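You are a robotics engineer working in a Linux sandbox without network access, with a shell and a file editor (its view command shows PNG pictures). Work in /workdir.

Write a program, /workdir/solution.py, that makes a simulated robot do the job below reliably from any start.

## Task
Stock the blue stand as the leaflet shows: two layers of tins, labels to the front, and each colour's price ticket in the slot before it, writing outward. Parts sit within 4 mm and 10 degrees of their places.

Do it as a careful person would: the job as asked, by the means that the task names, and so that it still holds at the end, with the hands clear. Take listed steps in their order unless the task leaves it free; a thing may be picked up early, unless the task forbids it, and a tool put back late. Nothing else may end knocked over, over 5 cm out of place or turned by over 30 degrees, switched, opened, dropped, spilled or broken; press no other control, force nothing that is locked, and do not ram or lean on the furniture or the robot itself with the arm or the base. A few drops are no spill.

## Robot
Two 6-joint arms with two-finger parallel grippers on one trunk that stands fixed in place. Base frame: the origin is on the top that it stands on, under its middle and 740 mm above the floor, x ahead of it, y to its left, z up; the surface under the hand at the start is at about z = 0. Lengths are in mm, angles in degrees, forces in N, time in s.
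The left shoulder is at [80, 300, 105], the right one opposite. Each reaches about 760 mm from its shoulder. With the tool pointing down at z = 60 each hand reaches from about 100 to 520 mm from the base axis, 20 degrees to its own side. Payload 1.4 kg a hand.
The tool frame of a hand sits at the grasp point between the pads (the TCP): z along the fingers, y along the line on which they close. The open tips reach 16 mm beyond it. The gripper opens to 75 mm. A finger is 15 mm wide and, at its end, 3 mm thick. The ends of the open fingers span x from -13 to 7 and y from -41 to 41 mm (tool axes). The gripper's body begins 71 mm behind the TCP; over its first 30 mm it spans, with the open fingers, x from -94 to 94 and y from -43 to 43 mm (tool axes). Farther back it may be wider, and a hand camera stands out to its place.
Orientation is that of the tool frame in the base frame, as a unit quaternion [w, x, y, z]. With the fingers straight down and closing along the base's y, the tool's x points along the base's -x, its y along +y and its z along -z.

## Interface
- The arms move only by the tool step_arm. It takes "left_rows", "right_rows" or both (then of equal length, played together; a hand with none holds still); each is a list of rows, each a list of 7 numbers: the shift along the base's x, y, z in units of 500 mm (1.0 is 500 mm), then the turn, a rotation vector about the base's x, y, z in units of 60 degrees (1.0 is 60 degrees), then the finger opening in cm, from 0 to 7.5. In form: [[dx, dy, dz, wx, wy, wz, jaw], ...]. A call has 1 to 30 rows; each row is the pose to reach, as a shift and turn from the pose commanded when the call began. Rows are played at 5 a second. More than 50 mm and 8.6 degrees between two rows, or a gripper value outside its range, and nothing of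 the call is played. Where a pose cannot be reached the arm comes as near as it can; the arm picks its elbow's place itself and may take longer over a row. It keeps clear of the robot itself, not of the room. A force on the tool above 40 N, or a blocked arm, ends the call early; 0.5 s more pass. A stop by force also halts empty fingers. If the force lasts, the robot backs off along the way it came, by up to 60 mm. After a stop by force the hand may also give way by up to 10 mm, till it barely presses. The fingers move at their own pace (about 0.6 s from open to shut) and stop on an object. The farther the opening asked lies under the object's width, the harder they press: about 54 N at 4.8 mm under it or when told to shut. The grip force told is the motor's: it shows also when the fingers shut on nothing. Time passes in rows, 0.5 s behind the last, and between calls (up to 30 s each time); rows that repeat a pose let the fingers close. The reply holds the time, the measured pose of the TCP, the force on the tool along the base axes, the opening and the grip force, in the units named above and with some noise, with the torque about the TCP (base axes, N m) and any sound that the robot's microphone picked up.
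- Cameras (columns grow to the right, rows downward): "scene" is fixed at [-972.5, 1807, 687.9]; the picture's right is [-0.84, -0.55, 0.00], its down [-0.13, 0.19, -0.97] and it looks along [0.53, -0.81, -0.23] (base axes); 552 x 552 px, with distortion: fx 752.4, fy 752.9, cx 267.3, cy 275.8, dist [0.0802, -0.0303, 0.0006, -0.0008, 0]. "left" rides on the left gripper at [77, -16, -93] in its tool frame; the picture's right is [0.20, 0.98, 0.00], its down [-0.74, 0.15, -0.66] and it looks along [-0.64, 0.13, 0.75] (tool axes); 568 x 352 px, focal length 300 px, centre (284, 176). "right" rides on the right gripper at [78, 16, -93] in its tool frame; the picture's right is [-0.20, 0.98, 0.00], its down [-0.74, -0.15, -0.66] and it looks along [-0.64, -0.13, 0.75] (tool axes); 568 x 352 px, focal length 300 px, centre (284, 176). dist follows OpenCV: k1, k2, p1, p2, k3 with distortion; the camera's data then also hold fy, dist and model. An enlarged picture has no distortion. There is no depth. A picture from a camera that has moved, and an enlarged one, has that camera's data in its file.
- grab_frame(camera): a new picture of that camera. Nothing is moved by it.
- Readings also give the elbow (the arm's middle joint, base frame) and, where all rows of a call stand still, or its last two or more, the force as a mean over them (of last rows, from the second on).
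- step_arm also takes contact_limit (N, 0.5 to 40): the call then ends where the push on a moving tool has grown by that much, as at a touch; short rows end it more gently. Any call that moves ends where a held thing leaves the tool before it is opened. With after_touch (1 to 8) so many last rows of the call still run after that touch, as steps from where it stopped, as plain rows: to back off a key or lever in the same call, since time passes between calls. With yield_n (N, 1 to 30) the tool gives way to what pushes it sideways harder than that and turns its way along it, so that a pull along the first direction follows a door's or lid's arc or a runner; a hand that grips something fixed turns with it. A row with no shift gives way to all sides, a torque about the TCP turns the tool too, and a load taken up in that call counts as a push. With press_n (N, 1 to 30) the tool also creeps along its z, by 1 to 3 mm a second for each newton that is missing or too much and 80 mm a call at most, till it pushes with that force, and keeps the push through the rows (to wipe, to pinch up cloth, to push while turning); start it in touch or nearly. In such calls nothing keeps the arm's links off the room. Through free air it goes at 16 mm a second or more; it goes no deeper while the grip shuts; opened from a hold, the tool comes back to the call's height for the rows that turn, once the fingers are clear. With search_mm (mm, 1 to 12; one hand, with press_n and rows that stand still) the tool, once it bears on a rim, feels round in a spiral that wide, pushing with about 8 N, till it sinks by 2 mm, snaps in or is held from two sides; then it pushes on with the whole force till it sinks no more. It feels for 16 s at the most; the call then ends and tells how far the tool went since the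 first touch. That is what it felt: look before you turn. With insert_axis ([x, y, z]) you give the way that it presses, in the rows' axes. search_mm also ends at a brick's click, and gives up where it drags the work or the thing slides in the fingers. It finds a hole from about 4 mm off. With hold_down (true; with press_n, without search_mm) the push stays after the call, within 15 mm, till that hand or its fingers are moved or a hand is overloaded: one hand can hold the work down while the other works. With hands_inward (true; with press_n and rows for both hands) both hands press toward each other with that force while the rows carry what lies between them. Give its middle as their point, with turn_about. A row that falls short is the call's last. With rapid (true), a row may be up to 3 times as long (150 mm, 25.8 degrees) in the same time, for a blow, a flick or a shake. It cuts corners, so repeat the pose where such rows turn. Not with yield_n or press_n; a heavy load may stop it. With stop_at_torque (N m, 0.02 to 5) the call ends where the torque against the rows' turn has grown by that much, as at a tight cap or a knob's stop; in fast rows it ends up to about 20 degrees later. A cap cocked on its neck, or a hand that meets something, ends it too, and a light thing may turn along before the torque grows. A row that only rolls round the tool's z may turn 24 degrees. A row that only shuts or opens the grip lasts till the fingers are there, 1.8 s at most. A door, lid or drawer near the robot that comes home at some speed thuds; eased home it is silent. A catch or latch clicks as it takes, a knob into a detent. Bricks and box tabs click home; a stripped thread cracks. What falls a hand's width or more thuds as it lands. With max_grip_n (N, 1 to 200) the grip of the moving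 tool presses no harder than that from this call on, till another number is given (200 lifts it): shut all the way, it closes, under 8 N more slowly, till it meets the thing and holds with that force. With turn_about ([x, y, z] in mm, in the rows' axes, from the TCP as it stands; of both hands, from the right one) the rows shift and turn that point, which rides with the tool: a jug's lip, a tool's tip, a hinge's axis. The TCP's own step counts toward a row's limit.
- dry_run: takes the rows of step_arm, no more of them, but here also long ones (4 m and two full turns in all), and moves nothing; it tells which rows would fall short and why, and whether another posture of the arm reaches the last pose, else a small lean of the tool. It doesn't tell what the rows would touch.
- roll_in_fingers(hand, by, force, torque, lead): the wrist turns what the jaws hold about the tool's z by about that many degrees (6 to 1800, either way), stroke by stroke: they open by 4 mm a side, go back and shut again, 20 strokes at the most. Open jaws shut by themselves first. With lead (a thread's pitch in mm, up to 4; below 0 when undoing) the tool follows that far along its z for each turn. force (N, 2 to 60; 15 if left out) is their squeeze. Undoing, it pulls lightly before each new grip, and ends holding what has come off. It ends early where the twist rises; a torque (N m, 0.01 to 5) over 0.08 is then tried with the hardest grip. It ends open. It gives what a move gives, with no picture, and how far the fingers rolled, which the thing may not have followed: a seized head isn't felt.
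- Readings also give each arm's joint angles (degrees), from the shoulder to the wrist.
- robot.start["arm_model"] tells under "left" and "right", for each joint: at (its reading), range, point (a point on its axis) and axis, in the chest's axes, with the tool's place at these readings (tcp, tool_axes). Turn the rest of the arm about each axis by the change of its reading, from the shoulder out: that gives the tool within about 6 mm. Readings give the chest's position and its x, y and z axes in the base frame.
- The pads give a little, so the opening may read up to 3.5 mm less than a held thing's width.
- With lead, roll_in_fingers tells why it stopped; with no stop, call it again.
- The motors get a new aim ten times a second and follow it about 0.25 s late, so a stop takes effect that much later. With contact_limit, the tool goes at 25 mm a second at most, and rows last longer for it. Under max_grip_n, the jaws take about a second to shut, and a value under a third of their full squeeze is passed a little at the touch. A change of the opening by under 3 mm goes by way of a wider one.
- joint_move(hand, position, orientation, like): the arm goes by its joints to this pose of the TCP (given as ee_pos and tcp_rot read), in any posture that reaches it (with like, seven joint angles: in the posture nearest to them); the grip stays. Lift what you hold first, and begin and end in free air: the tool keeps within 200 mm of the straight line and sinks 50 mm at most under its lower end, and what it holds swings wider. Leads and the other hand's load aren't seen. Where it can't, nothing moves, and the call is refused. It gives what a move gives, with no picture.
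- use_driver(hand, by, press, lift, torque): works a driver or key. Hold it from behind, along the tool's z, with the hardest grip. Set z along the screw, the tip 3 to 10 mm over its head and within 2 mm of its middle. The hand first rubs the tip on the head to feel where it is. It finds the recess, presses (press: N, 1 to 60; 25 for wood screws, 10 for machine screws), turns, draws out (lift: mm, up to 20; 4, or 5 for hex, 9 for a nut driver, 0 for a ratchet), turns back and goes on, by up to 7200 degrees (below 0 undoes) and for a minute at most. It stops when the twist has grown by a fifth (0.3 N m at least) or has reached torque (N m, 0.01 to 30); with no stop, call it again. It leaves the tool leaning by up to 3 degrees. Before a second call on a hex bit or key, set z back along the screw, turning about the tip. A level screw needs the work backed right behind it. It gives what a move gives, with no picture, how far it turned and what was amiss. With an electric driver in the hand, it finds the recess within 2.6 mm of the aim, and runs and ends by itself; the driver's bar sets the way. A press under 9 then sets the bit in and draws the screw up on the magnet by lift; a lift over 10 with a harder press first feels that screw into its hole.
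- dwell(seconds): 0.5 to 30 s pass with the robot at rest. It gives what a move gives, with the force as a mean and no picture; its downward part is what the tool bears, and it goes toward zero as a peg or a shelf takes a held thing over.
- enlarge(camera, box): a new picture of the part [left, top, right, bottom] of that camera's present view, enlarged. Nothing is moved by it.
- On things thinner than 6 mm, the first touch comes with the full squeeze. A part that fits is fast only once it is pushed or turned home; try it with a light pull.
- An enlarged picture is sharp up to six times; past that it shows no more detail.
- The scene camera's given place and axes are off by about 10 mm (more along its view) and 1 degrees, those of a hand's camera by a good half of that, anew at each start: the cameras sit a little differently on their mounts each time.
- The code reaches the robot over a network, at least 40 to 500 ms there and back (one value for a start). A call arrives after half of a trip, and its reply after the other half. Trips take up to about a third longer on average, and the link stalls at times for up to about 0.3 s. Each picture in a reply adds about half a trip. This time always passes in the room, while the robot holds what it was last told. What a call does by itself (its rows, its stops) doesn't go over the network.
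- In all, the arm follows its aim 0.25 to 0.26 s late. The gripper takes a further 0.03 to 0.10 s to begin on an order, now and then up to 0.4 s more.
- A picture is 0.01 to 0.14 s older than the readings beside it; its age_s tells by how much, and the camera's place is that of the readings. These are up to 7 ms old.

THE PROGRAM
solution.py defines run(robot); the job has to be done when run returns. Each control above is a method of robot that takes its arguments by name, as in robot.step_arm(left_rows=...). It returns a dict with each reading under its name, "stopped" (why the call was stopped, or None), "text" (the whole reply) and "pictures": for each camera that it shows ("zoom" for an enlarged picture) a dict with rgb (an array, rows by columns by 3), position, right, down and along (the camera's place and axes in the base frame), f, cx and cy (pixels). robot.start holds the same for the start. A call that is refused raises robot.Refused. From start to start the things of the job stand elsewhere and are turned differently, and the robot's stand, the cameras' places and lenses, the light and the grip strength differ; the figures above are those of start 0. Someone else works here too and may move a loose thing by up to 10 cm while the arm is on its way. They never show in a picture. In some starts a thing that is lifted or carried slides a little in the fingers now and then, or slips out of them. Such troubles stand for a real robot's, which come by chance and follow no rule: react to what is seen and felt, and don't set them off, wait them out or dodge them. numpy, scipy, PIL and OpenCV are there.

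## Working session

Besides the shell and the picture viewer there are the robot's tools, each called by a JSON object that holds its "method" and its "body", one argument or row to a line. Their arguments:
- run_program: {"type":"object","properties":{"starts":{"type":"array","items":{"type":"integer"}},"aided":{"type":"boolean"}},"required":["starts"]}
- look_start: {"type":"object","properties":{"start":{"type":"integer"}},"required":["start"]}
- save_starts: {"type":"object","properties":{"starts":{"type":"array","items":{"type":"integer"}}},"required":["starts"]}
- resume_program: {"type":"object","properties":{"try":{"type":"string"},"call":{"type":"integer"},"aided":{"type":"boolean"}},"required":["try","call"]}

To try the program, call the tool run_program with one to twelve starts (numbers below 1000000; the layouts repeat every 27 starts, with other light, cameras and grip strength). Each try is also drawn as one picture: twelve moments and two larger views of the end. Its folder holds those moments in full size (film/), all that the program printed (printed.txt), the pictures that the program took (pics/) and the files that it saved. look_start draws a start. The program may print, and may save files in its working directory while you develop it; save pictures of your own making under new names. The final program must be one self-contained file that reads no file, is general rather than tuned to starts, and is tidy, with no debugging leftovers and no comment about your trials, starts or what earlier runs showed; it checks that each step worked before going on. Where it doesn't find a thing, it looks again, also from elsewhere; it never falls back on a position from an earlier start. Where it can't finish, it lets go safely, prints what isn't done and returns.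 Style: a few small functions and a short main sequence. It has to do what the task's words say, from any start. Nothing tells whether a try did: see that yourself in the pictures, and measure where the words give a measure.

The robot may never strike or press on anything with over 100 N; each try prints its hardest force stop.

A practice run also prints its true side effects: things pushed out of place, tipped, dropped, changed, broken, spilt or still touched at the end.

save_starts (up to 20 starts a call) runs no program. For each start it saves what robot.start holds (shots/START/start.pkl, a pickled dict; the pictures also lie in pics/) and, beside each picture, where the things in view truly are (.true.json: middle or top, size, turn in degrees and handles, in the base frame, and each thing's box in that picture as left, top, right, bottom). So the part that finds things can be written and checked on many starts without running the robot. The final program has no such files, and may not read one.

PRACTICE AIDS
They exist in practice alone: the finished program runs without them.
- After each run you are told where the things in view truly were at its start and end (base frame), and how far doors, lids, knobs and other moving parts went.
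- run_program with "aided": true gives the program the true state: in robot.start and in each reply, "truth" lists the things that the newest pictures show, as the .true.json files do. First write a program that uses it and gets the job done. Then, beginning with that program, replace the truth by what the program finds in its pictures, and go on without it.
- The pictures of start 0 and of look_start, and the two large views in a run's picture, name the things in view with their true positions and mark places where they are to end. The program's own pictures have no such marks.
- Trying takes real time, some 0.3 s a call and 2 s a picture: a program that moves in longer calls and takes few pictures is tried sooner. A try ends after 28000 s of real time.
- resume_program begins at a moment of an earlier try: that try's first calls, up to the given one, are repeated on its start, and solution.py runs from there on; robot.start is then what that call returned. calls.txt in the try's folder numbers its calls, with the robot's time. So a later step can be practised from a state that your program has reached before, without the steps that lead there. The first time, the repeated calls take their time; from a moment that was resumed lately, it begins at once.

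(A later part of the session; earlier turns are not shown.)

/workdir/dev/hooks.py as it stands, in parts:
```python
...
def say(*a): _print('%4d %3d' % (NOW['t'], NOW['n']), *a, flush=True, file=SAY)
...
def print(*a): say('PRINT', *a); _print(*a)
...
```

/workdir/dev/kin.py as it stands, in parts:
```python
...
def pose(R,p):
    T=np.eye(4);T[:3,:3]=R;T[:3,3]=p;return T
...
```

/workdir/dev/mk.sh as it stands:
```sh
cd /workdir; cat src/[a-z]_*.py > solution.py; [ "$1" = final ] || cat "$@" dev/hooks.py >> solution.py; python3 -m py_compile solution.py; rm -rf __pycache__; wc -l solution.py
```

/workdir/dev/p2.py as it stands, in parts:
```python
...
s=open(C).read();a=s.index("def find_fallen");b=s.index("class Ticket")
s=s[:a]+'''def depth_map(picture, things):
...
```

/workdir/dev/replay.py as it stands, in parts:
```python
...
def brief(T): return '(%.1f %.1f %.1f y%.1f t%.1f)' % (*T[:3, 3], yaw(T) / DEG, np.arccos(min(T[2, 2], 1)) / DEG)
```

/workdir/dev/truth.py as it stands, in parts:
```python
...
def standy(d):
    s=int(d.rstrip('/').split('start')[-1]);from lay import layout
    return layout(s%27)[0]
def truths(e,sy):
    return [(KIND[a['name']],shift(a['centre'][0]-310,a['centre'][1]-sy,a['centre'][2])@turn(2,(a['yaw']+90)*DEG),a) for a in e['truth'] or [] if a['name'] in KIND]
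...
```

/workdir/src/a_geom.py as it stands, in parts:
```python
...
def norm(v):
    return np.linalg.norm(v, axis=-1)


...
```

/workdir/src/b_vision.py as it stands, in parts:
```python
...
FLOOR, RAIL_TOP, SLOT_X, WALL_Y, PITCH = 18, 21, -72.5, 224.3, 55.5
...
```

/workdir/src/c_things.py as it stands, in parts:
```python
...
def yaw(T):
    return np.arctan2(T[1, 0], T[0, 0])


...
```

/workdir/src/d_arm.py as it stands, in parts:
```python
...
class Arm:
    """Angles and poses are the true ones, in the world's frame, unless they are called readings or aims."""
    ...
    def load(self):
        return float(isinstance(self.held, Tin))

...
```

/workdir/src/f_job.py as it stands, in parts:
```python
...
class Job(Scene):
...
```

View /workdir/dev/a.png

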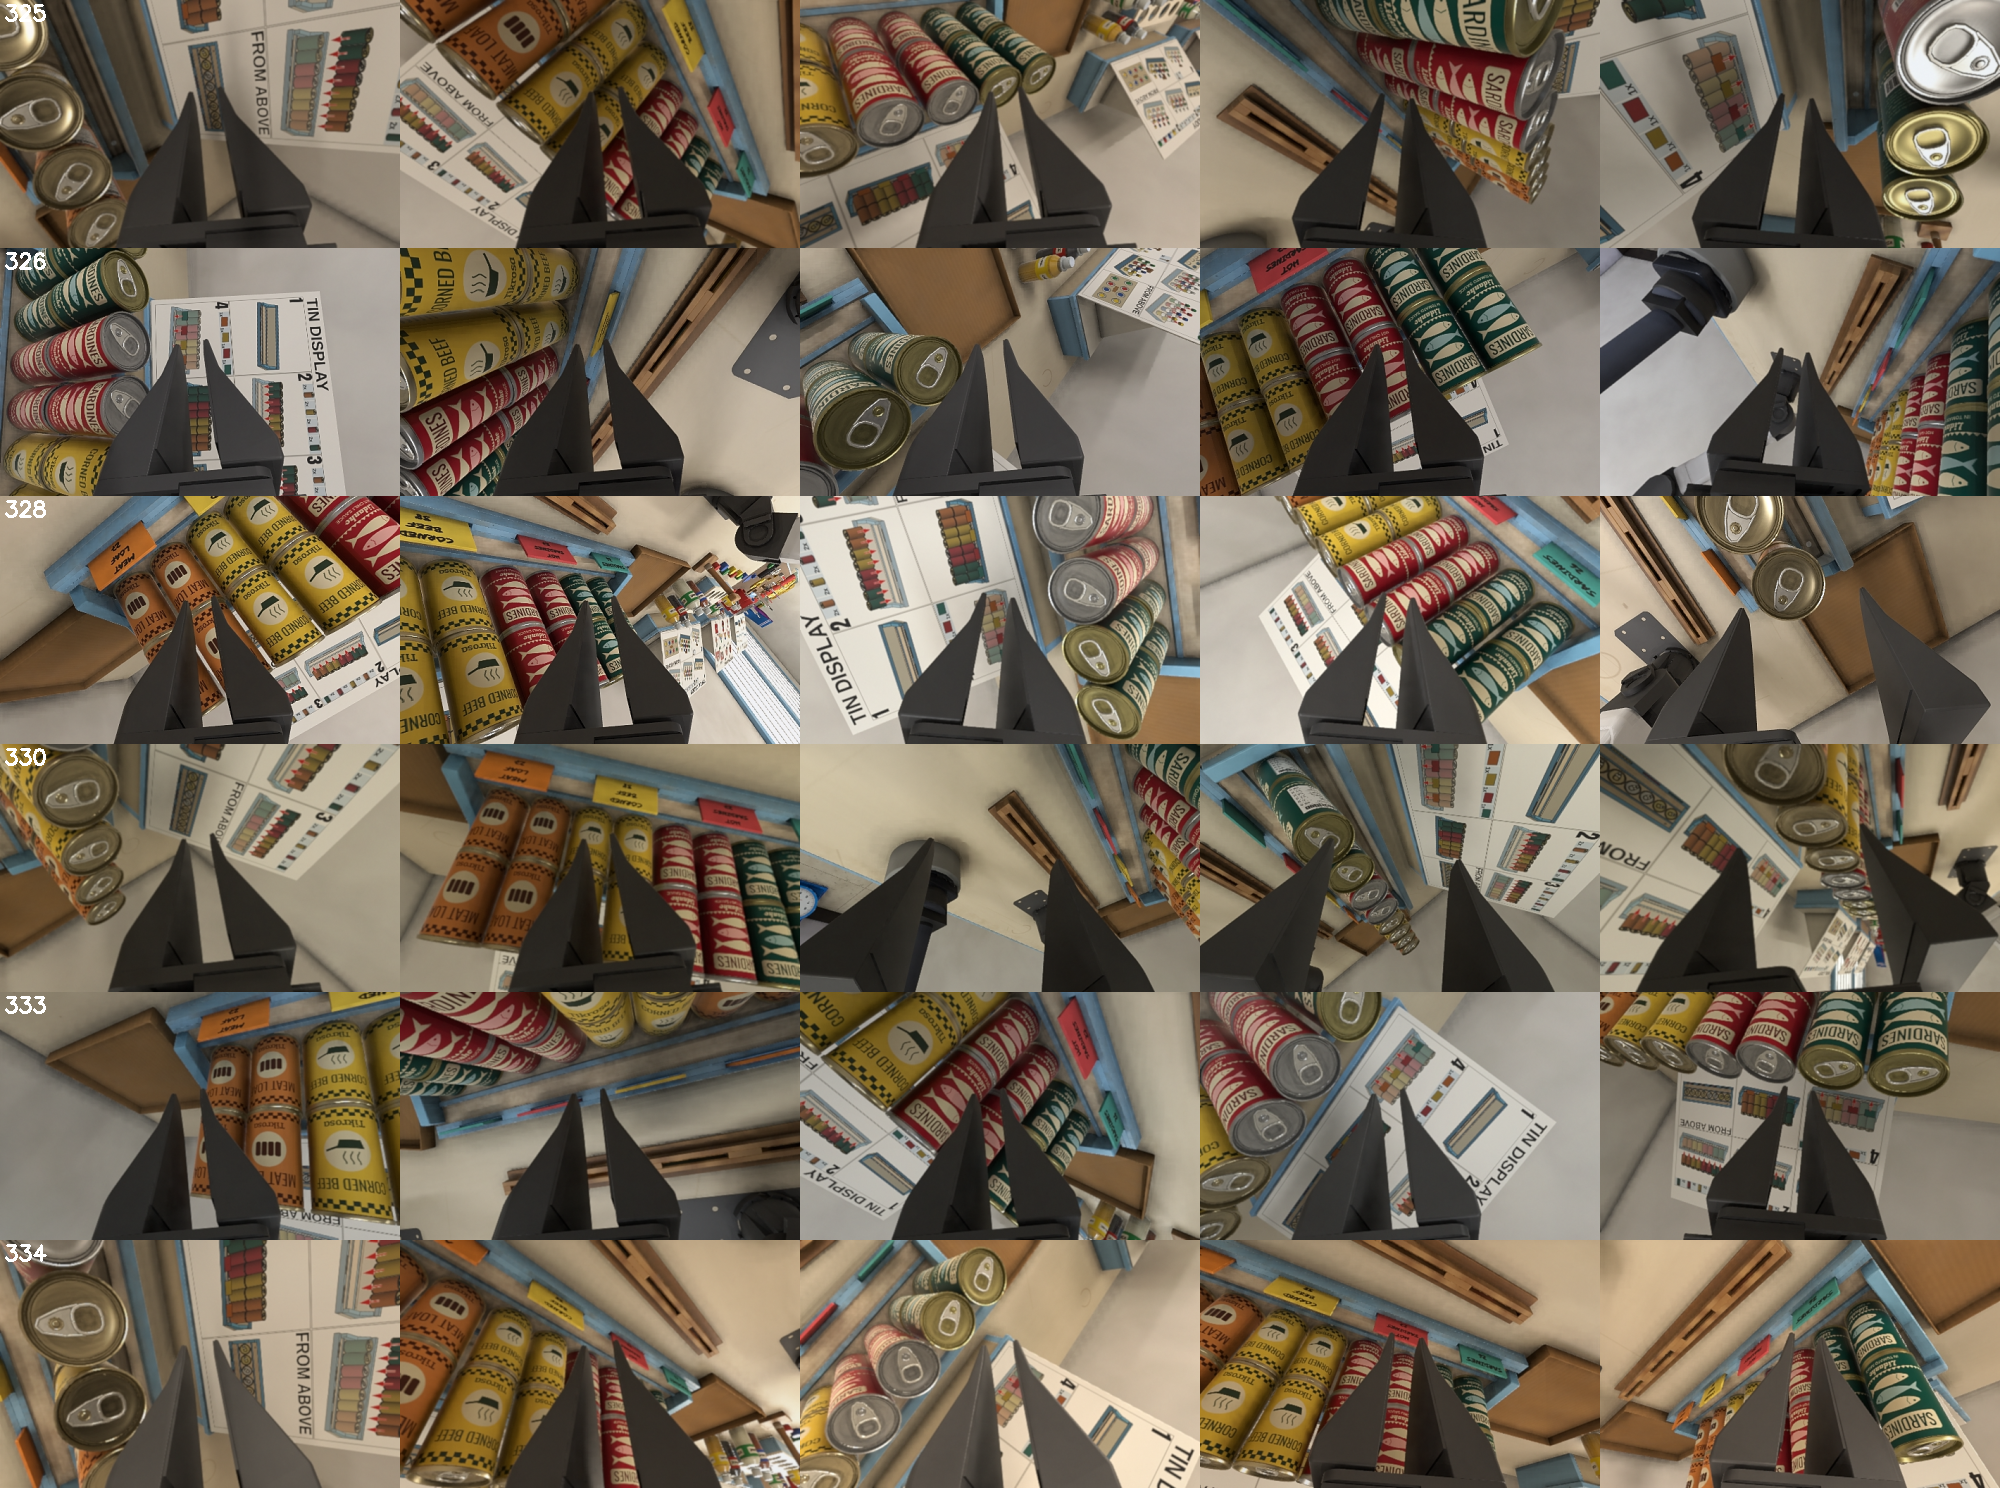

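View /workdir/dev/b.png

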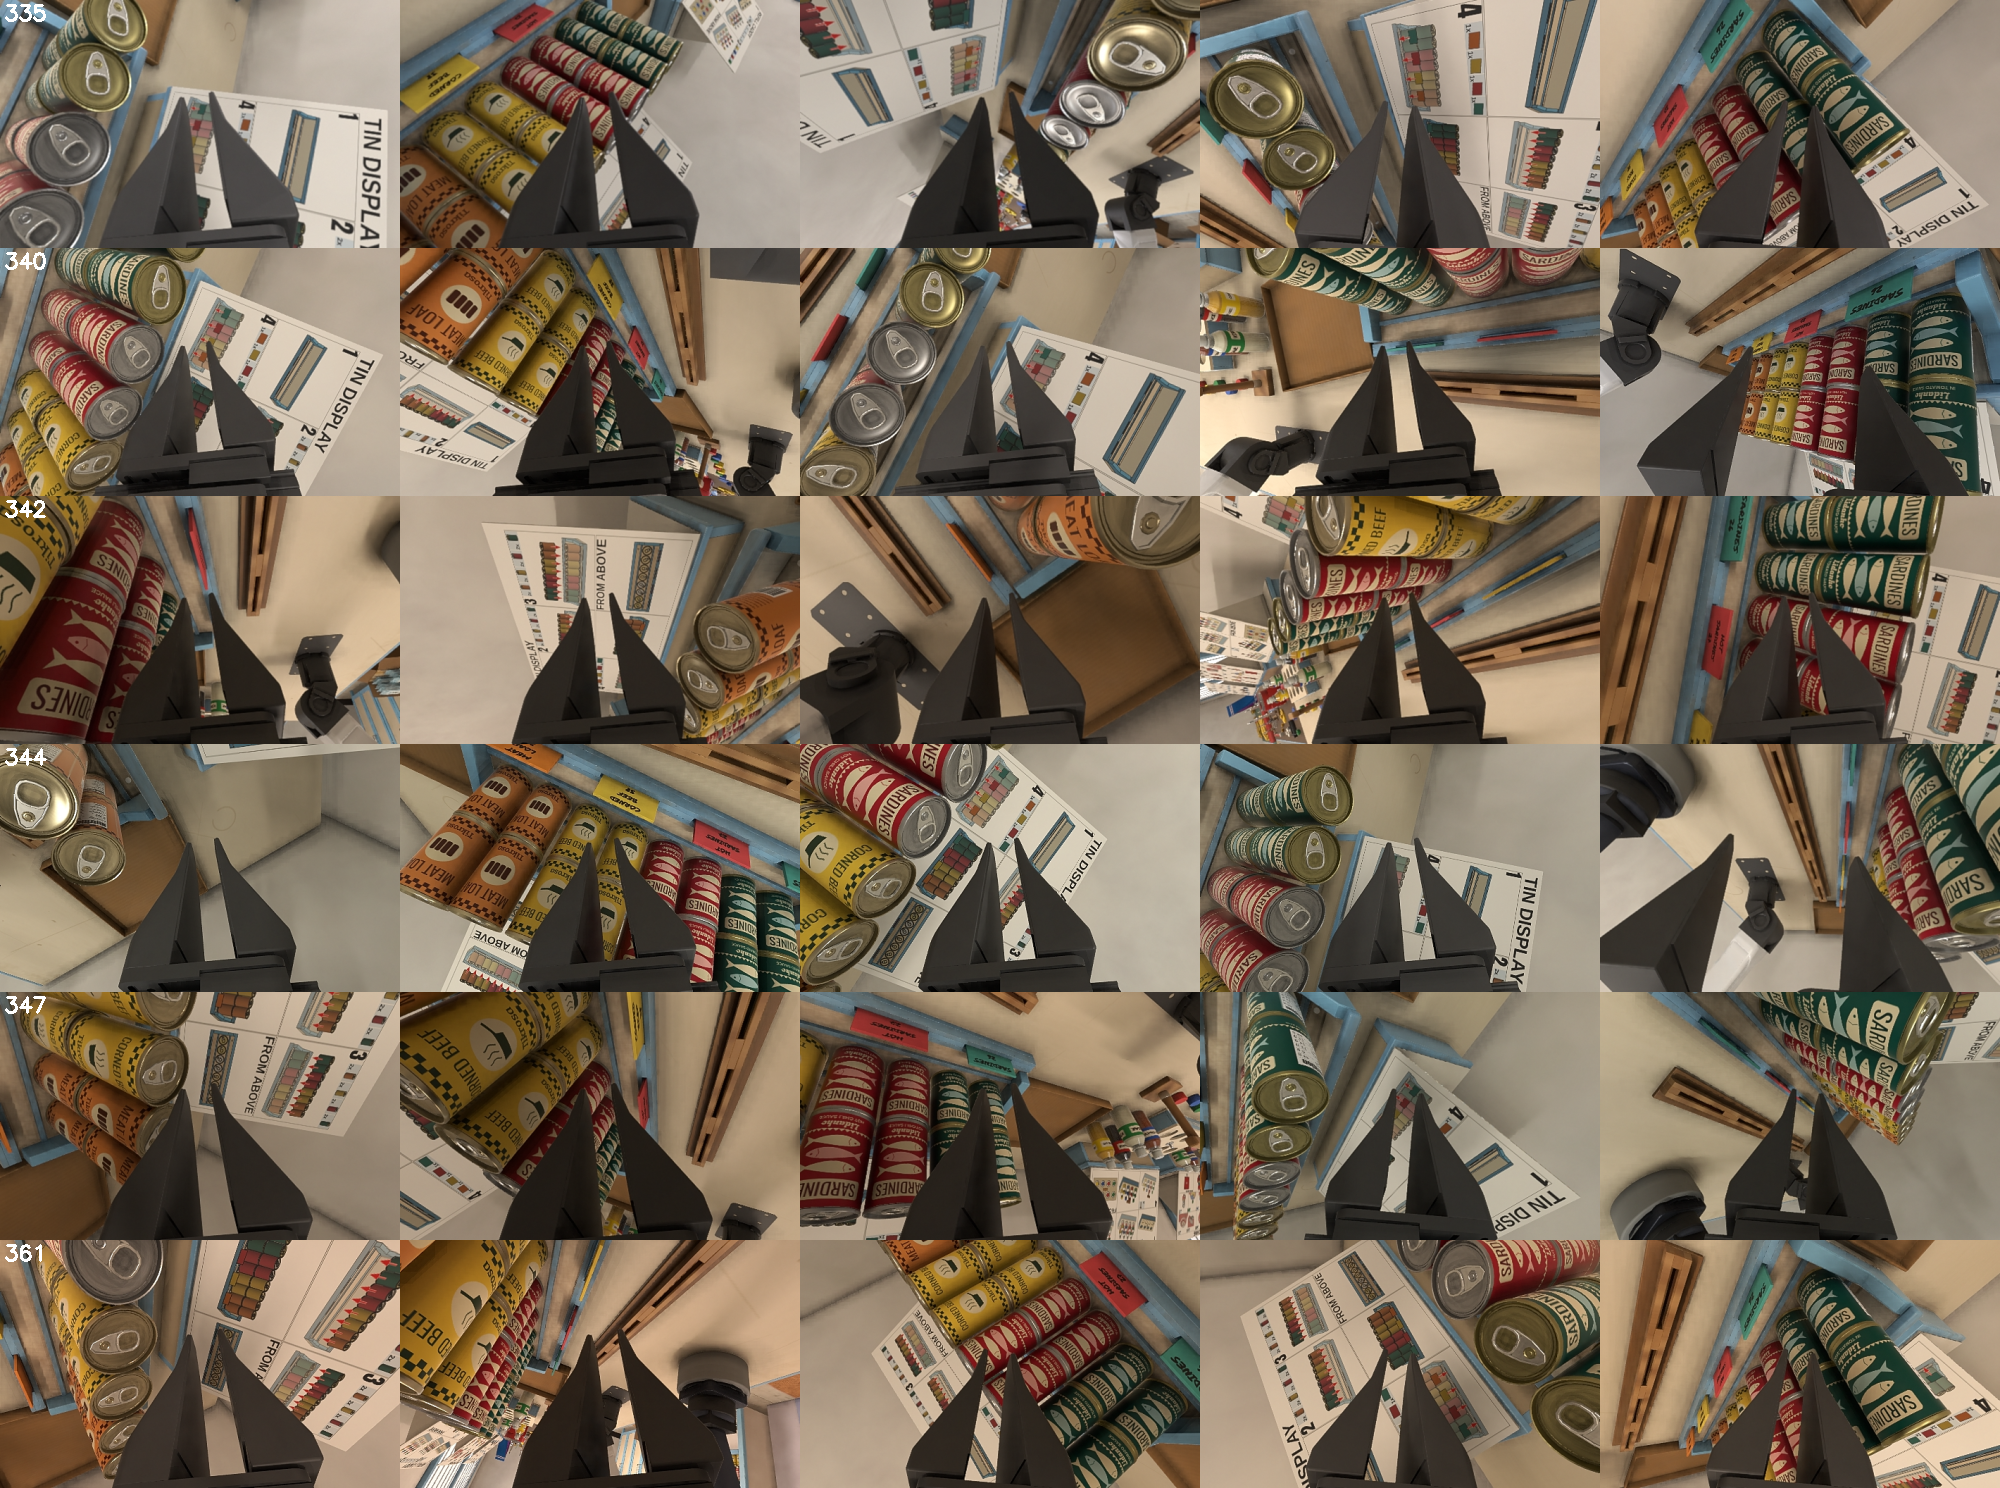

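```bash
cd /workdir; cat dev/truth.py; cat dev/replay.py | head -40; cat dev/h1.py | head -30
```

```text
from show import *
def standy(d):
    s=int(d.rstrip('/').split('start')[-1]);from lay import layout
    return layout(s%27)[0]
def truths(e,sy):
    return [(KIND[a['name']],shift(a['centre'][0]-310,a['centre'][1]-sy,a['centre'][2])@turn(2,(a['yaw']+90)*DEG),a) for a in e['truth'] or [] if a['name'] in KIND]
def matched(dirs):
    out=[]
    for d in dirs:
        L,S=opened(d);sy=standy(d)
        for f in L:
            if f['e']=='fit' and f['shape']=='Tin':
                e=S[f['n']];c=[T for k,T,a in truths(e,sy) if k==f['kind'] and norm((T-f['pose'])[:3,3])<15]
                if c:
                    T=c[0].copy()
                    if not f['held']: T[2,3]=LEVELS[abs(LEVELS-T[2,3]).argmin()]
                    out.append((d,e,f,T))
    return out
def stats(R):
    np.set_printoptions(precision=1)
    for name,sel in (('tray near',lambda e,f,T:not f['held'] and T[2,3]<50 and norm((e['camera']-T)[:3,3])<220),('tray far',lambda e,f,T:not f['held'] and T[2,3]<50 and norm((e['camera']-T)[:3,3])>=220),('l1',lambda e,f,T:not f['held'] and 50<T[2,3]<70),('l2',lambda e,f,T:not f['held'] and T[2,3]>100),('held low',lambda e,f,T:f['held'] and T[2,3]<100),('held high',lambda e,f,T:f['held'] and T[2,3]>100)):
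      for arm in ('left','right'):
        A=[(e,f,T) for d,e,f,T in R if sel(e,f,T) and e['arm']==arm];ok=[a for a in A if a[1]['ok']]
        if len(ok)<3: continue
        E=np.array([np.r_[(f['pose']-T)[:3,3],((yaw(f['pose'])-yaw(T))/DEG+180)%360-180,((f['pose']-T)[:3,3]@(T-e['camera'])[:3,3])/norm((T-e['camera'])[:3,3])] for e,f,T in ok])
        print('%-10s %-5s %3d/%3d'%(name,arm,len(ok),len(A)),'mean',E.mean(0),'sd',E.std(0),'max',abs(E).max(0),'q %.2f'%np.mean([f['q'][1] for e,f,T in ok]))
    for k in range(4): print(k,np.round([g([((yaw(f['pose'])-yaw(T))/DEG+180)%360-180 for d,e,f,T in R if f['ok'] and f['kind']==k and f['held']==h] or [0]) for h in (0,1) for g in (np.mean,np.std)],1),end='; ')
    print()
if __name__=='__main__': stats(matched(sys.argv[1:]))
# replay the pictures of a clean run
from lib import *
class R:
    Refused=KeyError
    def grab_frame(s,camera): return dict(pictures={camera:s.data})
def files(d): return {int(os.path.basename(f).split('_')[0]):f for f in sorted(glob.glob(d+'/pics/*.png')) if 'scene' not in f and not os.path.basename(f).startswith('000')}
def opened(d,upto=70):
    rb=R();rb.start=pickle.load(open('shots/0/start.pkl','rb'));job=Job(rb);job.F=files(d)
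    def snap(n,gap,things,held=None):
        f=job.F[n];arm=job.arms['right' in f];rb.data=load(f);arm.reading=joints(arm.nominal,camera_pose(rb.data)@inv(arm.seat));arm.gap=gap;arm.held=held
        return arm,arm.snap(things)
    job.snap=snap
    for n in sorted(job.F):
        if n<=upto:
            arm,p=snap(n,8,job.things)
            if len(arm.sights)>4: job.discover(p,LEVELS[:1])
    return job
def goals(): return [Tin(k // 2, shift(0, (3.5 - k) * PITCH, z)) for z in LEVELS[1:] for k in range(8)]
def brief(T): return '(%.1f %.1f %.1f y%.1f t%.1f)' % (*T[:3, 3], yaw(T) / DEG, np.arccos(min(T[2, 2], 1)) / DEG)
from truth import *
np.set_printoptions(precision=1,suppress=True,linewidth=200)
for d in sys.argv[1:]:
    L=pickle.load(open(d+'/log.pkl','rb'));S={e['n']:e for e in L if e['e']=='snap'};sy=standy(d);print(d)
    for f in L:
        if f['e']=='fit' and f['shape']=='Ticket' and f['held'] and f['pose'][2,3]<62 and abs(f['pose'][0,3]+72)<12:
            e=S[f['n']];c=[a for a in e['truth'] or [] if 'ticket' in a['name']]
            c=[a for a in c if norm(np.subtract(a['centre'],(310,sy,0))-f['pose'][:3,3])<20]
            if c: a=c[0];print(f['n'],e['arm'][0],f['kind'],'est-true',f['pose'][:3,3]-np.subtract(a['centre'],(310,sy,0)),'yaw %.1f'%((yaw(f['pose'])/DEG-a['yaw']-90+180)%360-180),f['q'],'tilt %.0f'%(np.arcsin(-e['hold'][2,0])/DEG),'hold',e['hold'][:3,3],'roll %.1f'%(f['pose'][2,1]/DEG),'sight' if e['sight'] else 'NOSIGHT',{k:v for k,v in a.items() if k not in('name','centre','box','yaw')} if 0 else '')
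```

```bash
cd /workdir; export OMP_NUM_THREADS=1 PYTHONPATH=$PYTHONPATH:dev; ls runs/024_start271 runs/021_start222; timeout 200 python3 dev/truth.py runs/024*; cat > dev/h11.py <<'E'
# how the first layer's tins truly move after they were set down
from truth import *
np.set_printoptions(precision=1,suppress=True,linewidth=200)
A=[]
for d in sys.argv[1:]:
    L=pickle.load(open(d+'/log.pkl','rb'));sy=standy(d);H={}
    for e in L:
        if e['e']=='snap':
            for k,T,a in truths(e,sy):
                j=round(3.5-T[1,3]/PITCH)
                if 0<=j<8 and j//2==k and abs(T[0,3])<8 and (abs(T[2,3]-62)<1 or abs(T[2,3]-149)<1) and abs(yaw(T))<.25:
                    h=H.setdefault((j,T[2,3]>100),[]);p=(T[0,3],T[1,3]-(3.5-j)*PITCH)
                    if not h or h[-1][1]!=p: h.append((e['n'],p))
    for (j,up),h in H.items():
        A.append((j,up,*h[0][1],*h[-1][1]))
        if len(h)>1 and norm(np.subtract(h[0][1],h[-1][1]))>1.1 or norm(h[-1][1])>2.2: print(d[5:],j,up,[(n,tuple(np.round(p,1).tolist())) for n,p in h])
A=np.array(A,float)
for up in 0,1:
    B=A[A[:,1]==up];print(up,len(B),'first',B[:,2:4].mean(0),B[:,2:4].std(0),'last',B[:,4:].mean(0),B[:,4:].std(0),np.sort(norm(B[:,4:]))[-6:])
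    print([tuple(B[B[:,0]==j][:,4:].mean(0).round(1).tolist()) for j in range(8)])
E
timeout 200 python3 dev/h11.py runs/024* runs/021*
```

```text
runs/021_start222:
calls.txt
film
film.png
log.pkl
pics
printed.txt
say.txt
solution.py

runs/024_start271:
calls.txt
film
film.png
log.pkl
pics
printed.txt
say.txt
solution.py
tray near  left   92/ 93 mean [-0.1  0.3 -0.1 -0.4  0.3] sd [0.9 0.9 0.8 0.9 1. ] max [2.3 3.1 3.3 4.5 3.3] q 0.82
tray near  right 107/107 mean [-0.4 -0.3  0.3 -0.2 -0.2] sd [0.7 0.7 0.8 0.6 1. ] max [2.  2.6 2.4 2.2 2.9] q 0.85
tray far   left   62/ 63 mean [-0.3  0.1  0.1 -0.2 -0.3] sd [1.  0.9 1.5 0.7 1.8] max [3.3 2.8 4.3 2.4 5. ] q 0.82
tray far   right 102/104 mean [-0.4 -0.3  0.3  0.  -0.7] sd [1.1 1.2 1.6 0.9 1.8] max [4.2 3.8 3.6 3.6 4.4] q 0.79
l1         left   98/107 mean [ 0.2  0.  -0.6 -0.5  0.5] sd [0.5 0.6 0.6 0.8 0.7] max [1.3 1.4 1.9 3.2 2.2] q 0.82
l1         right 188/247 mean [ 0.2  0.  -0.7  0.2  0.7] sd [0.5 0.8 0.9 1.  1.1] max [2.4 2.2 2.4 3.4 2.8] q 0.80
l2         left  127/153 mean [-0.  -0.1 -0.6 -0.7  0.5] sd [0.4 0.6 0.6 1.  0.7] max [1.2 2.  2.2 5.4 2.2] q 0.81
l2         right 245/378 mean [-0.2  0.3 -0.7  0.5  0.6] sd [0.6 0.8 0.8 1.  1. ] max [3.6 2.5 2.8 4.1 3.3] q 0.81
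held low   left   48/ 48 mean [-0.2 -0.   0.  -0.4 -0.2] sd [0.5 0.6 0.6 0.5 0.7] max [1.9 2.6 2.1 1.5 3.2] q 0.85
held low   right  85/ 85 mean [ 0.1 -0.1 -0.1 -0.3  0. ] sd [0.5 0.5 0.4 0.6 0.6] max [2.1 1.5 1.2 2.1 2.5] q 0.82
held high  left  276/276 mean [-0.2  0.1 -0.1 -0.3 -0.2] sd [0.6 0.7 0.7 0.7 0.8] max [2.4 3.7 4.4 3.7 6.1] q 0.86
held high  right 330/330 mean [-0.3 -0.  -0.1 -0.2 -0.2] sd [0.5 0.6 0.7 0.7 0.6] max [1.9 2.  3.2 3.3 2.6] q 0.85
0 [-0.4  0.9 -0.3  0.9]; 1 [-0.2  1.1 -0.4  0.6]; 2 [ 0.2  1.  -0.2  0.6]; 3 [ 0.2  0.8 -0.1  0.5]; 
024_start271 5 True [(423, (0.0, 0.2)), (552, (1.0, 1.2))]
024_start272 0 False [(200, (-3.0, 1.8)), (219, (0.0, 0.8))]
024_start274 2 False [(276, (-2.0, 1.8))]
024_start276 0 False [(256, (-3.0, 0.8)), (273, (0.0, -2.2))]
024_start279 1 False [(255, (0.0, -0.8)), (295, (1.0, 0.2))]
024_start280 0 False [(158, (-2.0, 0.8)), (247, (0.0, 0.8))]
024_start286 4 False [(255, (-2.0, -1.2))]
024_start286 2 False [(326, (-1.0, 1.8)), (352, (-2.0, 0.8))]
024_start288 5 False [(193, (-1.0, 0.2)), (290, (-1.0, -0.8)), (298, (-1.0, -1.8))]
024_start292 5 False [(212, (1.0, 1.2)), (232, (1.0, -0.8))]
024_start293 0 False [(251, (0.0, 0.8)), (548, (-2.0, 1.8))]
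024_start293 0 True [(474, (0.0, 0.8)), (599, (-1.0, -0.2))]
024_start293 1 True [(521, (0.0, -0.8)), (548, (1.0, -2.8)), (567, (0.0, -2.8))]
021_start222 0 False [(211, (-2.0, -1.2)), (264, (-2.0, -0.2)), (420, (-2.0, -1.2))]
021_start229 4 False [(226, (-3.0, -1.2)), (245, (1.0, 0.8)), (306, (2.0, -0.2))]
021_start229 4 True [(525, (1.0, 3.8)), (543, (1.0, -1.2))]
021_start232 6 True [(386, (0.0, -2.2))]
021_start235 3 False [(352, (-3.0, 1.2)), (369, (-1.0, 0.2))]
021_start240 5 False [(198, (0.0, 2.2)), (237, (0.0, 1.2)), (404, (0.0, 2.2))]
021_start242 0 False [(187, (-3.0, -0.2)), (377, (0.0, 0.8))]
021_start244 0 False [(182, (-2.0, -1.2)), (391, (-2.0, -2.2)), (478, (-1.0, 0.8))]
021_start244 4 True [(626, (-1.0, 0.8)), (852, (0.0, -0.2))]
0 167 first [-0.5 -0. ] [0.9 0.8] last [-0.4 -0.1] [0.8 0.7] [2.2 2.2 2.4 2.4 2.7 2.7]
[(-0.4, -0.1), (-0.3, -0.1), (-0.5, 0.1), (-0.6, -0.2), (-0.4, -0.2), (-0.2, 0.1), (-1.0, 0.2), (0.1, -0.1)]
1 168 first [0.1 0.1] [0.7 0.9] last [0.1 0. ] [0.7 0.8] [2.  2.  2.  2.  2.2 2.8]
[(0.1, 0.4), (0.0, 0.2), (0.0, 0.3), (0.0, -0.3), (0.2, -0.0), (0.4, -0.3), (0.1, -0.1), (0.0, -0.5)]
```

```bash
cd /workdir; cat dev/only_tickets.py; cat dev/show.py | head -30; grep -h -A6 "DROP.*ticket" runs/020*/say.txt | grep -E "DROP|search Ticket" | cut -c1-170
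```

```text
def run(robot):
    job = Job(robot)
    lower, upper = ([Tin(k // 2, shift(0, (3.5 - k) * PITCH, z)) for k in range(8)] for z in LEVELS[1:])
    tickets = [Ticket(k, Ticket(k, shift(SLOT_X, y, Ticket.LEVEL)).at_rest()) for k, y in enumerate(SLOT_YS)]
    try:
        for arm in job.arms: wake(arm)
        for arm in job.arms: job.get_bearings(arm)
        job.attempt(job.search, Ticket, 24)
        ROOM.extend(s for t in lower + upper for s in t.solids())
        job.complete(tightest_first(tickets, job.arms, job.things))
    except Trouble as trouble:
        print('stopped:', trouble)
    job.rest()
# python3 dev/show.py rundir out.png cols scale n n n ...   (n = call numbers of snaps); overlays the fits
from lib import *
def opened(d):
    L=pickle.load(open(d+'/log.pkl','rb'));S=[e for e in L if e['e']=='snap']
    fs=sorted([f for f in glob.glob(d+'/pics/*.png') if not os.path.basename(f).startswith('000') and 'scene' not in f and 'zoom' not in f],key=lambda f:int(os.path.basename(f).split('_')[0]))
    for e,f in zip(S,fs): e['file']=f;assert e['arm'] in f
    return L,{e['n']:e for e in S}
def hand(e):
    a=Arm.__new__(Arm);a.gap=e['gap'];return placed(inv(e['mount']),a.hand_solids())
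def pic(e): return Picture(load(e['file']),e['camera'],hand(e))
def shown(L,e,k=2,fits=True):
    p=pic(e);im=cv2.resize(p.rgb.clip(0,255).astype(np.uint8),None,fx=k,fy=k,interpolation=cv2.INTER_CUBIC);M=inv(p.camera)
    if fits:
        if e['sight'] is not None: draw(p,M,stand_edges(p,M,p.hand),None,k,im)
        for f in L:
            if f['e']=='fit' and f['n']==e['n']:
                t=globals()[f['shape']](f['kind'],f['pose']);M=inv(p.camera)@t.pose;E=t.edges(p,M);draw(p,M,E,np.full(len(E),f['ok']),k,im)
    cv2.putText(im,'%d %s'%(e['n'],e['arm']),(5,25),0,.8,(255,255,0),2);return im
if __name__=='__main__':
    L,S=opened(sys.argv[1]);c=int(sys.argv[3]);k=float(sys.argv[4]);ims=[]
    for n in sys.argv[5:]:
        e=S[min(S,key=lambda m:abs(m-abs(int(n))))];ims.append(cv2.resize(shown(L,e,2,int(n)>0),None,fx=k/2,fy=k/2,interpolation=cv2.INTER_AREA))
    ims+=[0*ims[0]]*(-len(ims)%c);save(np.vstack([np.hstack(ims[i:i+c]) for i in range(0,len(ims),c)]),sys.argv[2])
1305 613 DROP orange ticket at y -166, z 135 (-97.5 -166.4 135.1 y-0.1 t4.9)
1467 672 search Ticket 20 views [[4, 4, 4, 4], [1, 1, 1, 1]] []
1759 790 DROP green ticket at y -41, z 134 (-143.7 -41.0 134.6 y-16.5 t1.6)
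1780 800 search Ticket 1 views [[4, 4, 4, 4], [1, 1, 1, 1]] []
2187 828 DROP green ticket at y 13, z 147 (-105.7 13.2 147.7 y-11.5 t2.0)
2284 857 search Ticket 7 views [[4, 4, 4, 4], [1, 1, 1, 1]] []
1646 670 DROP red ticket at y 112, z 124 (-122.2 112.4 124.3 y-0.2 t0.2)
1690 685 search Ticket 1 views [[4, 4, 4, 4], [1, 1, 1, 1]] []
1360 587 DROP red ticket at y 177, z 135 (-101.4 177.6 135.3 y-3.3 t0.9)
1585 656 search Ticket 24 views [[4, 4, 4, 4], [1, 0, 1, 1]] []
1560 729 DROP red ticket at y 44, z 140 (-101.8 44.9 140.1 y-1.1 t7.9)
1652 759 search Ticket 5 views [[4, 4, 4, 4], [1, 1, 1, 1]] []
1476 700 DROP orange ticket at y 67, z 123 (-106.4 67.5 123.9 y-2.5 t0.5)
1702 777 search Ticket 24 views [[4, 4, 4, 4], [1, 0, 1, 1]] []
1369 601 DROP green ticket at y 166, z 74 (-77.3 166.4 74.2 y-0.2 t5.0)
1448 633 search Ticket 9 views [[4, 4, 4, 4], [1, 1, 1, 1]] []
```

```bash
cd /workdir; cat src/b_vision.py
```

```text
# ---------------------------------------------------------------- solids (convex, as rows of planes)

def box(low, high):
    return grid(*zip(low, high))


def prism(profile, *ys):
    """The corners at both ends of a profile in x and z."""
    return np.array([[(x, y, z) for x, z in profile] for y in ys], float)


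def hull(points):
    return np.unique(ConvexHull(np.reshape(points, (-1, 3))).equations.round(7), axis=0)


def block(low, high):
    return hull(box(low, high))


def placed(T, solids):
    return [solid @ inv(T) for solid in solids]


def distance(solids, points):
    """From each point to the nearest solid; a little short near corners."""
    flat = np.c_[points.reshape(-1, 3), np.ones(points.size // 3)].astype(np.float32)
    solids = [s.astype(np.float32) for s in solids]
    parts = [np.min([(s @ part.T).max(0) for s in solids], 0) for part in np.array_split(flat, len(flat) // 8000 + 1)]
    return np.concatenate(parts).reshape(points.shape[:-1])


def first_hit(solids, rays):
    """How far rays from the origin get, in multiples of their length."""
    nearest = np.full(rays.size // 3, np.inf)
    for s in solids:
        slope = s[:, :3] @ rays.reshape(-1, 3).T + 1e-12
        t = -s[:, 3:] / slope
        enter, leave = np.where(slope < 0, t, 0).max(0), np.where(slope > 0, t, np.inf).min(0)
        nearest = np.where(enter < leave, np.minimum(enter, nearest), nearest)
    return nearest.reshape(rays.shape[:-1])


def segment(a, b, step):
    """Points along a line and the direction at each, as rows of six."""
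    n = int(norm(b - a) / step) + (norm(b - a) > 2)
    return np.array([np.r_[a + (b - a) * (k + .5) / n, (b - a) / norm(b - a)] for k in range(n)]).reshape(-1, 6)


def outline(corners, step):
    return np.vstack([segment(a, b, step) for a, b in zip(corners, np.roll(corners, -1, 0))])


def wires(ends, step):
    """All edges of a prism."""
    return np.vstack([outline(end, step) for end in ends] + [segment(a, b, 1.3 * step) for a, b in zip(*ends)])


def tinted(edges, colour):
    """Edges with the colour weights of the step expected across them (zeros: any step)."""
    return np.c_[edges, np.broadcast_to(colour, (len(edges), 3))]


# ---------------------------------------------------------------- fitting models to pictures

def camera_pose(data):
    return pose(Rotation.from_matrix(np.transpose([data['right'], data['down'], data['along']])).as_matrix(), data['position'])


class Picture:
    """A hand camera's picture, white-balanced on the grey hand. M always is a model's pose in this camera's frame."""

    def __init__(self, data, camera, hand):
        rgb, self.camera, self.hand = np.array(data['rgb'], np.float32), camera, hand
        self.f, self.centre, self.size = data['f'], np.array([data['cx'], data['cy']]) - .5, np.array(rgb.shape[1::-1])
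        spots = grid(*(np.arange(4, n, 8) for n in self.size))
        rgb /= np.median(sample(rgb, spots[np.isfinite(first_hit(hand, self.rays(spots)))]), 0) + 3
        self.rgb = rgb * 170 / np.percentile(rgb[::4, ::4].mean(-1), 90)

    def pixels(self, points):
        return points[..., :2] / np.maximum(points[..., 2:], 1) * self.f + self.centre

    def rays(self, pixels):
        return np.concatenate([(pixels - self.centre) / self.f, np.ones_like(pixels[..., :1])], -1)

    def inside(self, pixels, rim=2):
        return ((pixels >= rim) & (pixels <= self.size - 1 - rim)).all(-1)

    def across(self, M, edges):
        """Where a model's edge points show, and the unit normals there."""
        at = self.pixels(apply(M, edges[:, :3]))
        along = self.pixels(apply(M, edges[:, :3] + .5 * edges[:, 3:6])) - at
        return at, along[:, ::-1] * [1, -1] / (norm(along)[:, None] + 1e-9)

    def unhidden(self, points, solids, rim=0):
        """Which points (camera frame) show, with that many pixels to spare."""
        at = self.pixels(points)
        shown = self.inside(at) & (points[..., 2] > 20)
        around = at[shown] + rim * np.array([[[1, 0]], [[-1, 0]], [[0, 1]], [[0, -1]]])[:4 if rim else 1]
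        shown[shown] = (first_hit(solids, self.rays(around)) > points[shown][:, 2]).all(0)
        return shown


def sample(image, pixels):
    flat = pixels.reshape(-1, pixels.shape[-2], 2).astype(np.float32)
    values = cv2.remap(image, flat, None, cv2.INTER_LINEAR, borderMode=cv2.BORDER_REPLICATE)
    return values.reshape(pixels.shape[:-1] + image.shape[2:])


def spread(*deviations):
    """Covariance of a pose from its deviations: three in mm, three in degrees."""
    return np.diag((np.array(deviations) * np.repeat([1, DEG], 3)) ** 2)


def blur_for(picture, M, covariance, points):
    """By how many pixels the points in view may be off."""
    probes = apply(M @ from_vector(RNG.multivariate_normal(np.zeros(6), covariance, 30)), points)
    seen = picture.inside(picture.pixels(probes.mean(0))) & (probes[..., 2].min(0) > 20)
    return np.median(norm(picture.pixels(probes).std(0))[seen]) if seen.any() else 0


def search(score, covariance, blurs, count):
    """Cross-entropy search, from coarse to fine, for the move with the best score(moves, blur, mean)."""
    mean, scatter, weight = np.zeros(6), covariance, np.linalg.inv(covariance)
    for k, blur in enumerate(blurs):
        moves = RNG.multivariate_normal(mean, scatter, count if k else 5 * count)
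        scores = score(moves, blur, mean) - .003 * (moves @ weight * moves).sum(1)
        best = moves[np.argsort(-scores)[:25]]
        mean, scatter = best.mean(0), 1.3 * np.cov(best.T) + .03 * scatter
    return mean


def strength(steps, weights):
    return np.where(weights.any(-1), (steps * weights).sum(-1), .6 * norm(steps))


def seek(picture, M, edges_at, covariance):
    """Bring a model's edges near to the steps in the picture."""
    def score(moves, blur, mean):
        edges = edges_at(M @ from_vector(mean))[::2]
        if len(edges) < 5:
            return np.zeros(len(moves))
        normal = picture.across(M @ from_vector(mean), edges)[1] * blur
        at, image = picture.pixels(apply(M @ from_vector(moves), edges[:, :3])), cv2.GaussianBlur(picture.rgb, (0, 0), blur)
        return np.tanh(strength(sample(image, at + normal) - sample(image, at - normal), edges[:, 6:]) / 30).mean(-1)
    doubt = blur_for(picture, M, covariance, edges_at(M)[:, :3])
    return M @ from_vector(search(score, covariance, np.geomspace(np.clip(doubt / 2, 1.5, 7), 1.2, 7), 250))


def find_edges(picture, M, edges, reach):
    """Look along each edge's normal for its step."""
    at, normal = picture.across(M, edges)
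    steps = np.arange(-reach - 3, reach + 3.1, .5)
    line = at[:, None] + steps[:, None] * normal[:, None]
    colours = sum(sample(picture.rgb, line + k * normal[:, None, ::-1] * [1, -1]) for k in (-.8, 0, .8)) / 3
    height = strength(2 * gaussian_filter1d(colours, 1.4, axis=1, order=1), edges[:, None, 6:])
    peak = (height > np.roll(height, 1, 1)) & (height >= np.roll(height, -1, 1)) & (height > 3)
    peak &= picture.inside(line, 1) & (abs(steps) <= reach)
    row, k = np.arange(len(at)), (peak * np.minimum(height, 20) * (1 - .5 * abs(steps) / reach)).argmax(1)
    a, b, c = (height[row, k + i] for i in (-1, 0, 1))
    offset = steps[k] + .25 * (a - c) / np.minimum(a - 2 * b + c, -1e-6)
    return peak[row, k], at + normal * offset[:, None], normal


def refine(picture, M, edges_at, prior, covariance, reaches):
    """Fit M to a model's edges. Gives the pose, what the picture tells of it, and which edges fit."""
    weight = np.linalg.inv(covariance)
    for reach in reaches:
        edges = edges_at(M)
        if len(edges) < 10:
            return M, np.zeros((6, 6)), np.zeros(1, bool)
        found, target, normal = find_edges(picture, M, edges, reach)
        for _ in range(3):
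            points = apply(M, edges[:, :3])
            error = ((target - picture.pixels(points)) * normal).sum(1)
            push = np.c_[normal, -(normal * points[:, :2]).sum(1) / points[:, 2]] * picture.f / points[:, 2:] @ M[:3, :3]
            J = np.c_[push, np.cross(edges[:, :3], push)]
            trust = found / (1 + (4 * error / reach) ** 2)
            information = J.T * trust @ J
            gradient = J.T @ (trust * error) - weight @ to_vector(inv(prior) @ M)
            M = M @ from_vector(np.linalg.solve(information + weight, gradient))
    return M, information, found & (abs(error) < .6 + .15 * picture.f / points[:, 2])


def silhouette(picture, M, solids, edges, colour):
    """Those edges that bound the solids in the picture, with the step expected there."""
    at, normal = picture.across(M, edges)
    hits = first_hit(placed(M, solids), picture.rays(at + np.array([1.5, -1.5, .1, -.1])[:, None, None] * normal))
    depth, clear = apply(M, edges[:, :3])[:, 2], np.isinf(hits)
    keep = (clear[0] != clear[1]) & (clear[2] | clear[3]) & (abs(hits[:2].min(0) - depth) < .06 * depth)
    return tinted(edges, np.outer(np.where(clear[0], -1, 1), colour))[keep]


# ---------------------------------------------------------------- the stand: its frame is the world's
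# The origin lies on the table under the middle of the row, x points to the back and y to the left.

FLOOR, RAIL_TOP, SLOT_X, WALL_Y, PITCH = 18, 21, -72.5, 224.3, 55.5
SLOT_YS = PITCH * np.array([3, 1, -1, -3])
BLUE, DARK = np.array([-1, 0, 1]), -np.ones(3) / 3
SIDE_WALL = ([(-59.6, 19), (-59.6, 41.2), (20.3, 49.4), (63, 49.4), (63, 19)],
             [(20.3, 49.4), (50.4, 84), (63, 84), (63, 49.4)])
BLUE_PARTS = [  # the ticket rail, two guide strips, the cap of the back, the side walls
    prism([(-80.8, 0), (-80.8, RAIL_TOP), (-63, RAIL_TOP), (-63, 20)], -240, 240),
    prism([(-37.8, 18.8), (-37.8, 22.4), (-33, 22.4), (-30.8, 19.5)], -WALL_Y, WALL_Y),
    prism([(38.2, 19), (38.2, 22.2), (33, 22.2), (30, 18.2)], -WALL_Y, WALL_Y),
    prism([(61, 85.9), (59.9, 87), (59.9, 97), (60.6, 97.8), (73.5, 97.8), (74.5, 97), (74.5, 86.5)], -239, 239),
] + [prism(profile, s * WALL_Y, s * 239.8) for profile in SIDE_WALL for s in (1, -1)]
BLUE_SOLIDS = [hull(part) for part in BLUE_PARTS]
BLUE_EDGES = np.vstack([wires(part, 6) for part in BLUE_PARTS])
SLOT = np.array([(-2.5, -34.25, 0), (2.5, -34.25, 0), (2.5, 34.25, 0), (-2.5, 34.25, 0)]) + (SLOT_X, 0, RAIL_TOP)
SLOT_EDGES = tinted(np.vstack([segment(SLOT[i - 1], SLOT[i], 2 if i % 2 else 10) + (0, y, 0, 0, 0, 0)
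                               for y in SLOT_YS for i in range(4)]), DARK)
DISPLAYS = [hull(prism([(115, 0), (115, 95), (270, 355), (410, 355), (410, 0)], -225, 225)),  # the leaflet's easel,
            block((-180, 528, 0), (FAR, FAR, 150)), block((125, 590, 0), (FAR, FAR, 380))]  # the next stand and its leaflet
STAND_PATCHES = np.vstack(  # points with a weight for being blue
    [np.c_[grid([x], np.linspace(-215, 215, 15), [z]), [w] * 15] for x, z, w in (
        (-78, 20, 2), (-66, 20, 1), (-50, 18, -2), (-35, 21, 1), (-18, 18, -1), (18, 18, -1), (35, 21, 1),
        (50, 18, -1), (68, 98, 2), (-95, 0, -2))]
    + [np.c_[grid(np.linspace(-55, 15, 6), [y, -y], [z]), [w] * 12] for y, z, w in (
        (234, 44, 4), (200, 18, -2), (265, 30, -2))])


def stand_edges(picture, M, blockers):
    slots = SLOT_EDGES[picture.unhidden(apply(M, SLOT_EDGES[:, :3] + [0, 0, 1]), placed(M, BLUE_SOLIDS[3:]))]
    edges = BLUE_EDGES[picture.inside(picture.pixels(apply(M, BLUE_EDGES[:, :3])))]
    edges = np.vstack([silhouette(picture, M, BLUE_SOLIDS, edges, BLUE), slots])
    return edges[picture.unhidden(apply(M, edges[:, :3]), blockers, 4)]


def fit_stand(picture, covariance, blockers):
    """The stand's pose, from a camera pose that is about as far off as the covariance says."""
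    M = prior = inv(picture.camera)
    doubt = blur_for(picture, M, covariance, STAND_PATCHES[:, :3])
    if doubt > 6:
        blueness = picture.rgb @ BLUE / (picture.rgb.sum(-1) + 60)
        blue = np.clip((blueness - np.percentile(blueness, 30) - .09) * 25, 0, 1).astype(np.float32)

        def score(moves, blur, mean):
            at = picture.pixels(apply(prior @ from_vector(moves), STAND_PATCHES[:, :3]))
            return sample(cv2.GaussianBlur(blue, (0, 0), blur), at) * picture.inside(at) @ STAND_PATCHES[:, 3] / 100
        M = M @ from_vector(search(score, covariance, np.geomspace(min(doubt / 3, 9), 1.2, 10), 800))
    return refine(picture, M, lambda M: stand_edges(picture, M, blockers), prior, covariance, (8, 5, 3, 2, 2))
```

```bash
cd /workdir; cat > dev/drops.py <<'E'


# ---- development: let things go on purpose to practise the recovery
TIN_RATE, TICKET_RATE, ROWS = .1, .25, (5, 22)
DR = dict(rng=None, left=None)
def _drops():
    play, take = Arm.play, Job.take
    def take2(s, arm, thing, hold):
        DR['rng'] = DR['rng'] or np.random.default_rng(int(abs(arm.params[7]) * 1e9))
        DR['left'] = DR['rng'].integers(*ROWS) if DR['rng'].random() < (TIN_RATE if isinstance(thing, Tin) else TICKET_RATE) else None
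        take(s, arm, thing, hold)
    def play2(s, aims, **k):
        if not s.held or DR['left'] is None: return play(s, aims, **k)
        if DR['left'] >= len(aims):
            DR['left'] -= len(aims); return play(s, aims, **k)
        n, DR['left'] = DR['left'], None
        if n: play(s, aims[:n])
        if s.held.pose[2, 3] < (85 if isinstance(s.held, Tin) else 60): return play(s, aims[n:])
        say('DROP', s.held, brief(s.held.pose))
        s.jaw = s.held.WIDTH + 6; play(s, np.vstack([aims[n:n + 3], aims[n:n + 3][-1:]])); s.jaw = 0; play(s, s.aim[None])
        say('NOT DROPPED')
    Arm.play, Job.take = play2, take2
_drops()
E
sh dev/mk.sh dev/drops.py; python3 -c "print([(s,s%27) for s in (351,354,356,359,363,364,365,366,368,370,372,375)])"
```

```text
1617 solution.py
[(351, 0), (354, 3), (356, 5), (359, 8), (363, 12), (364, 13), (365, 14), (366, 15), (368, 17), (370, 19), (372, 21), (375, 24)]
```

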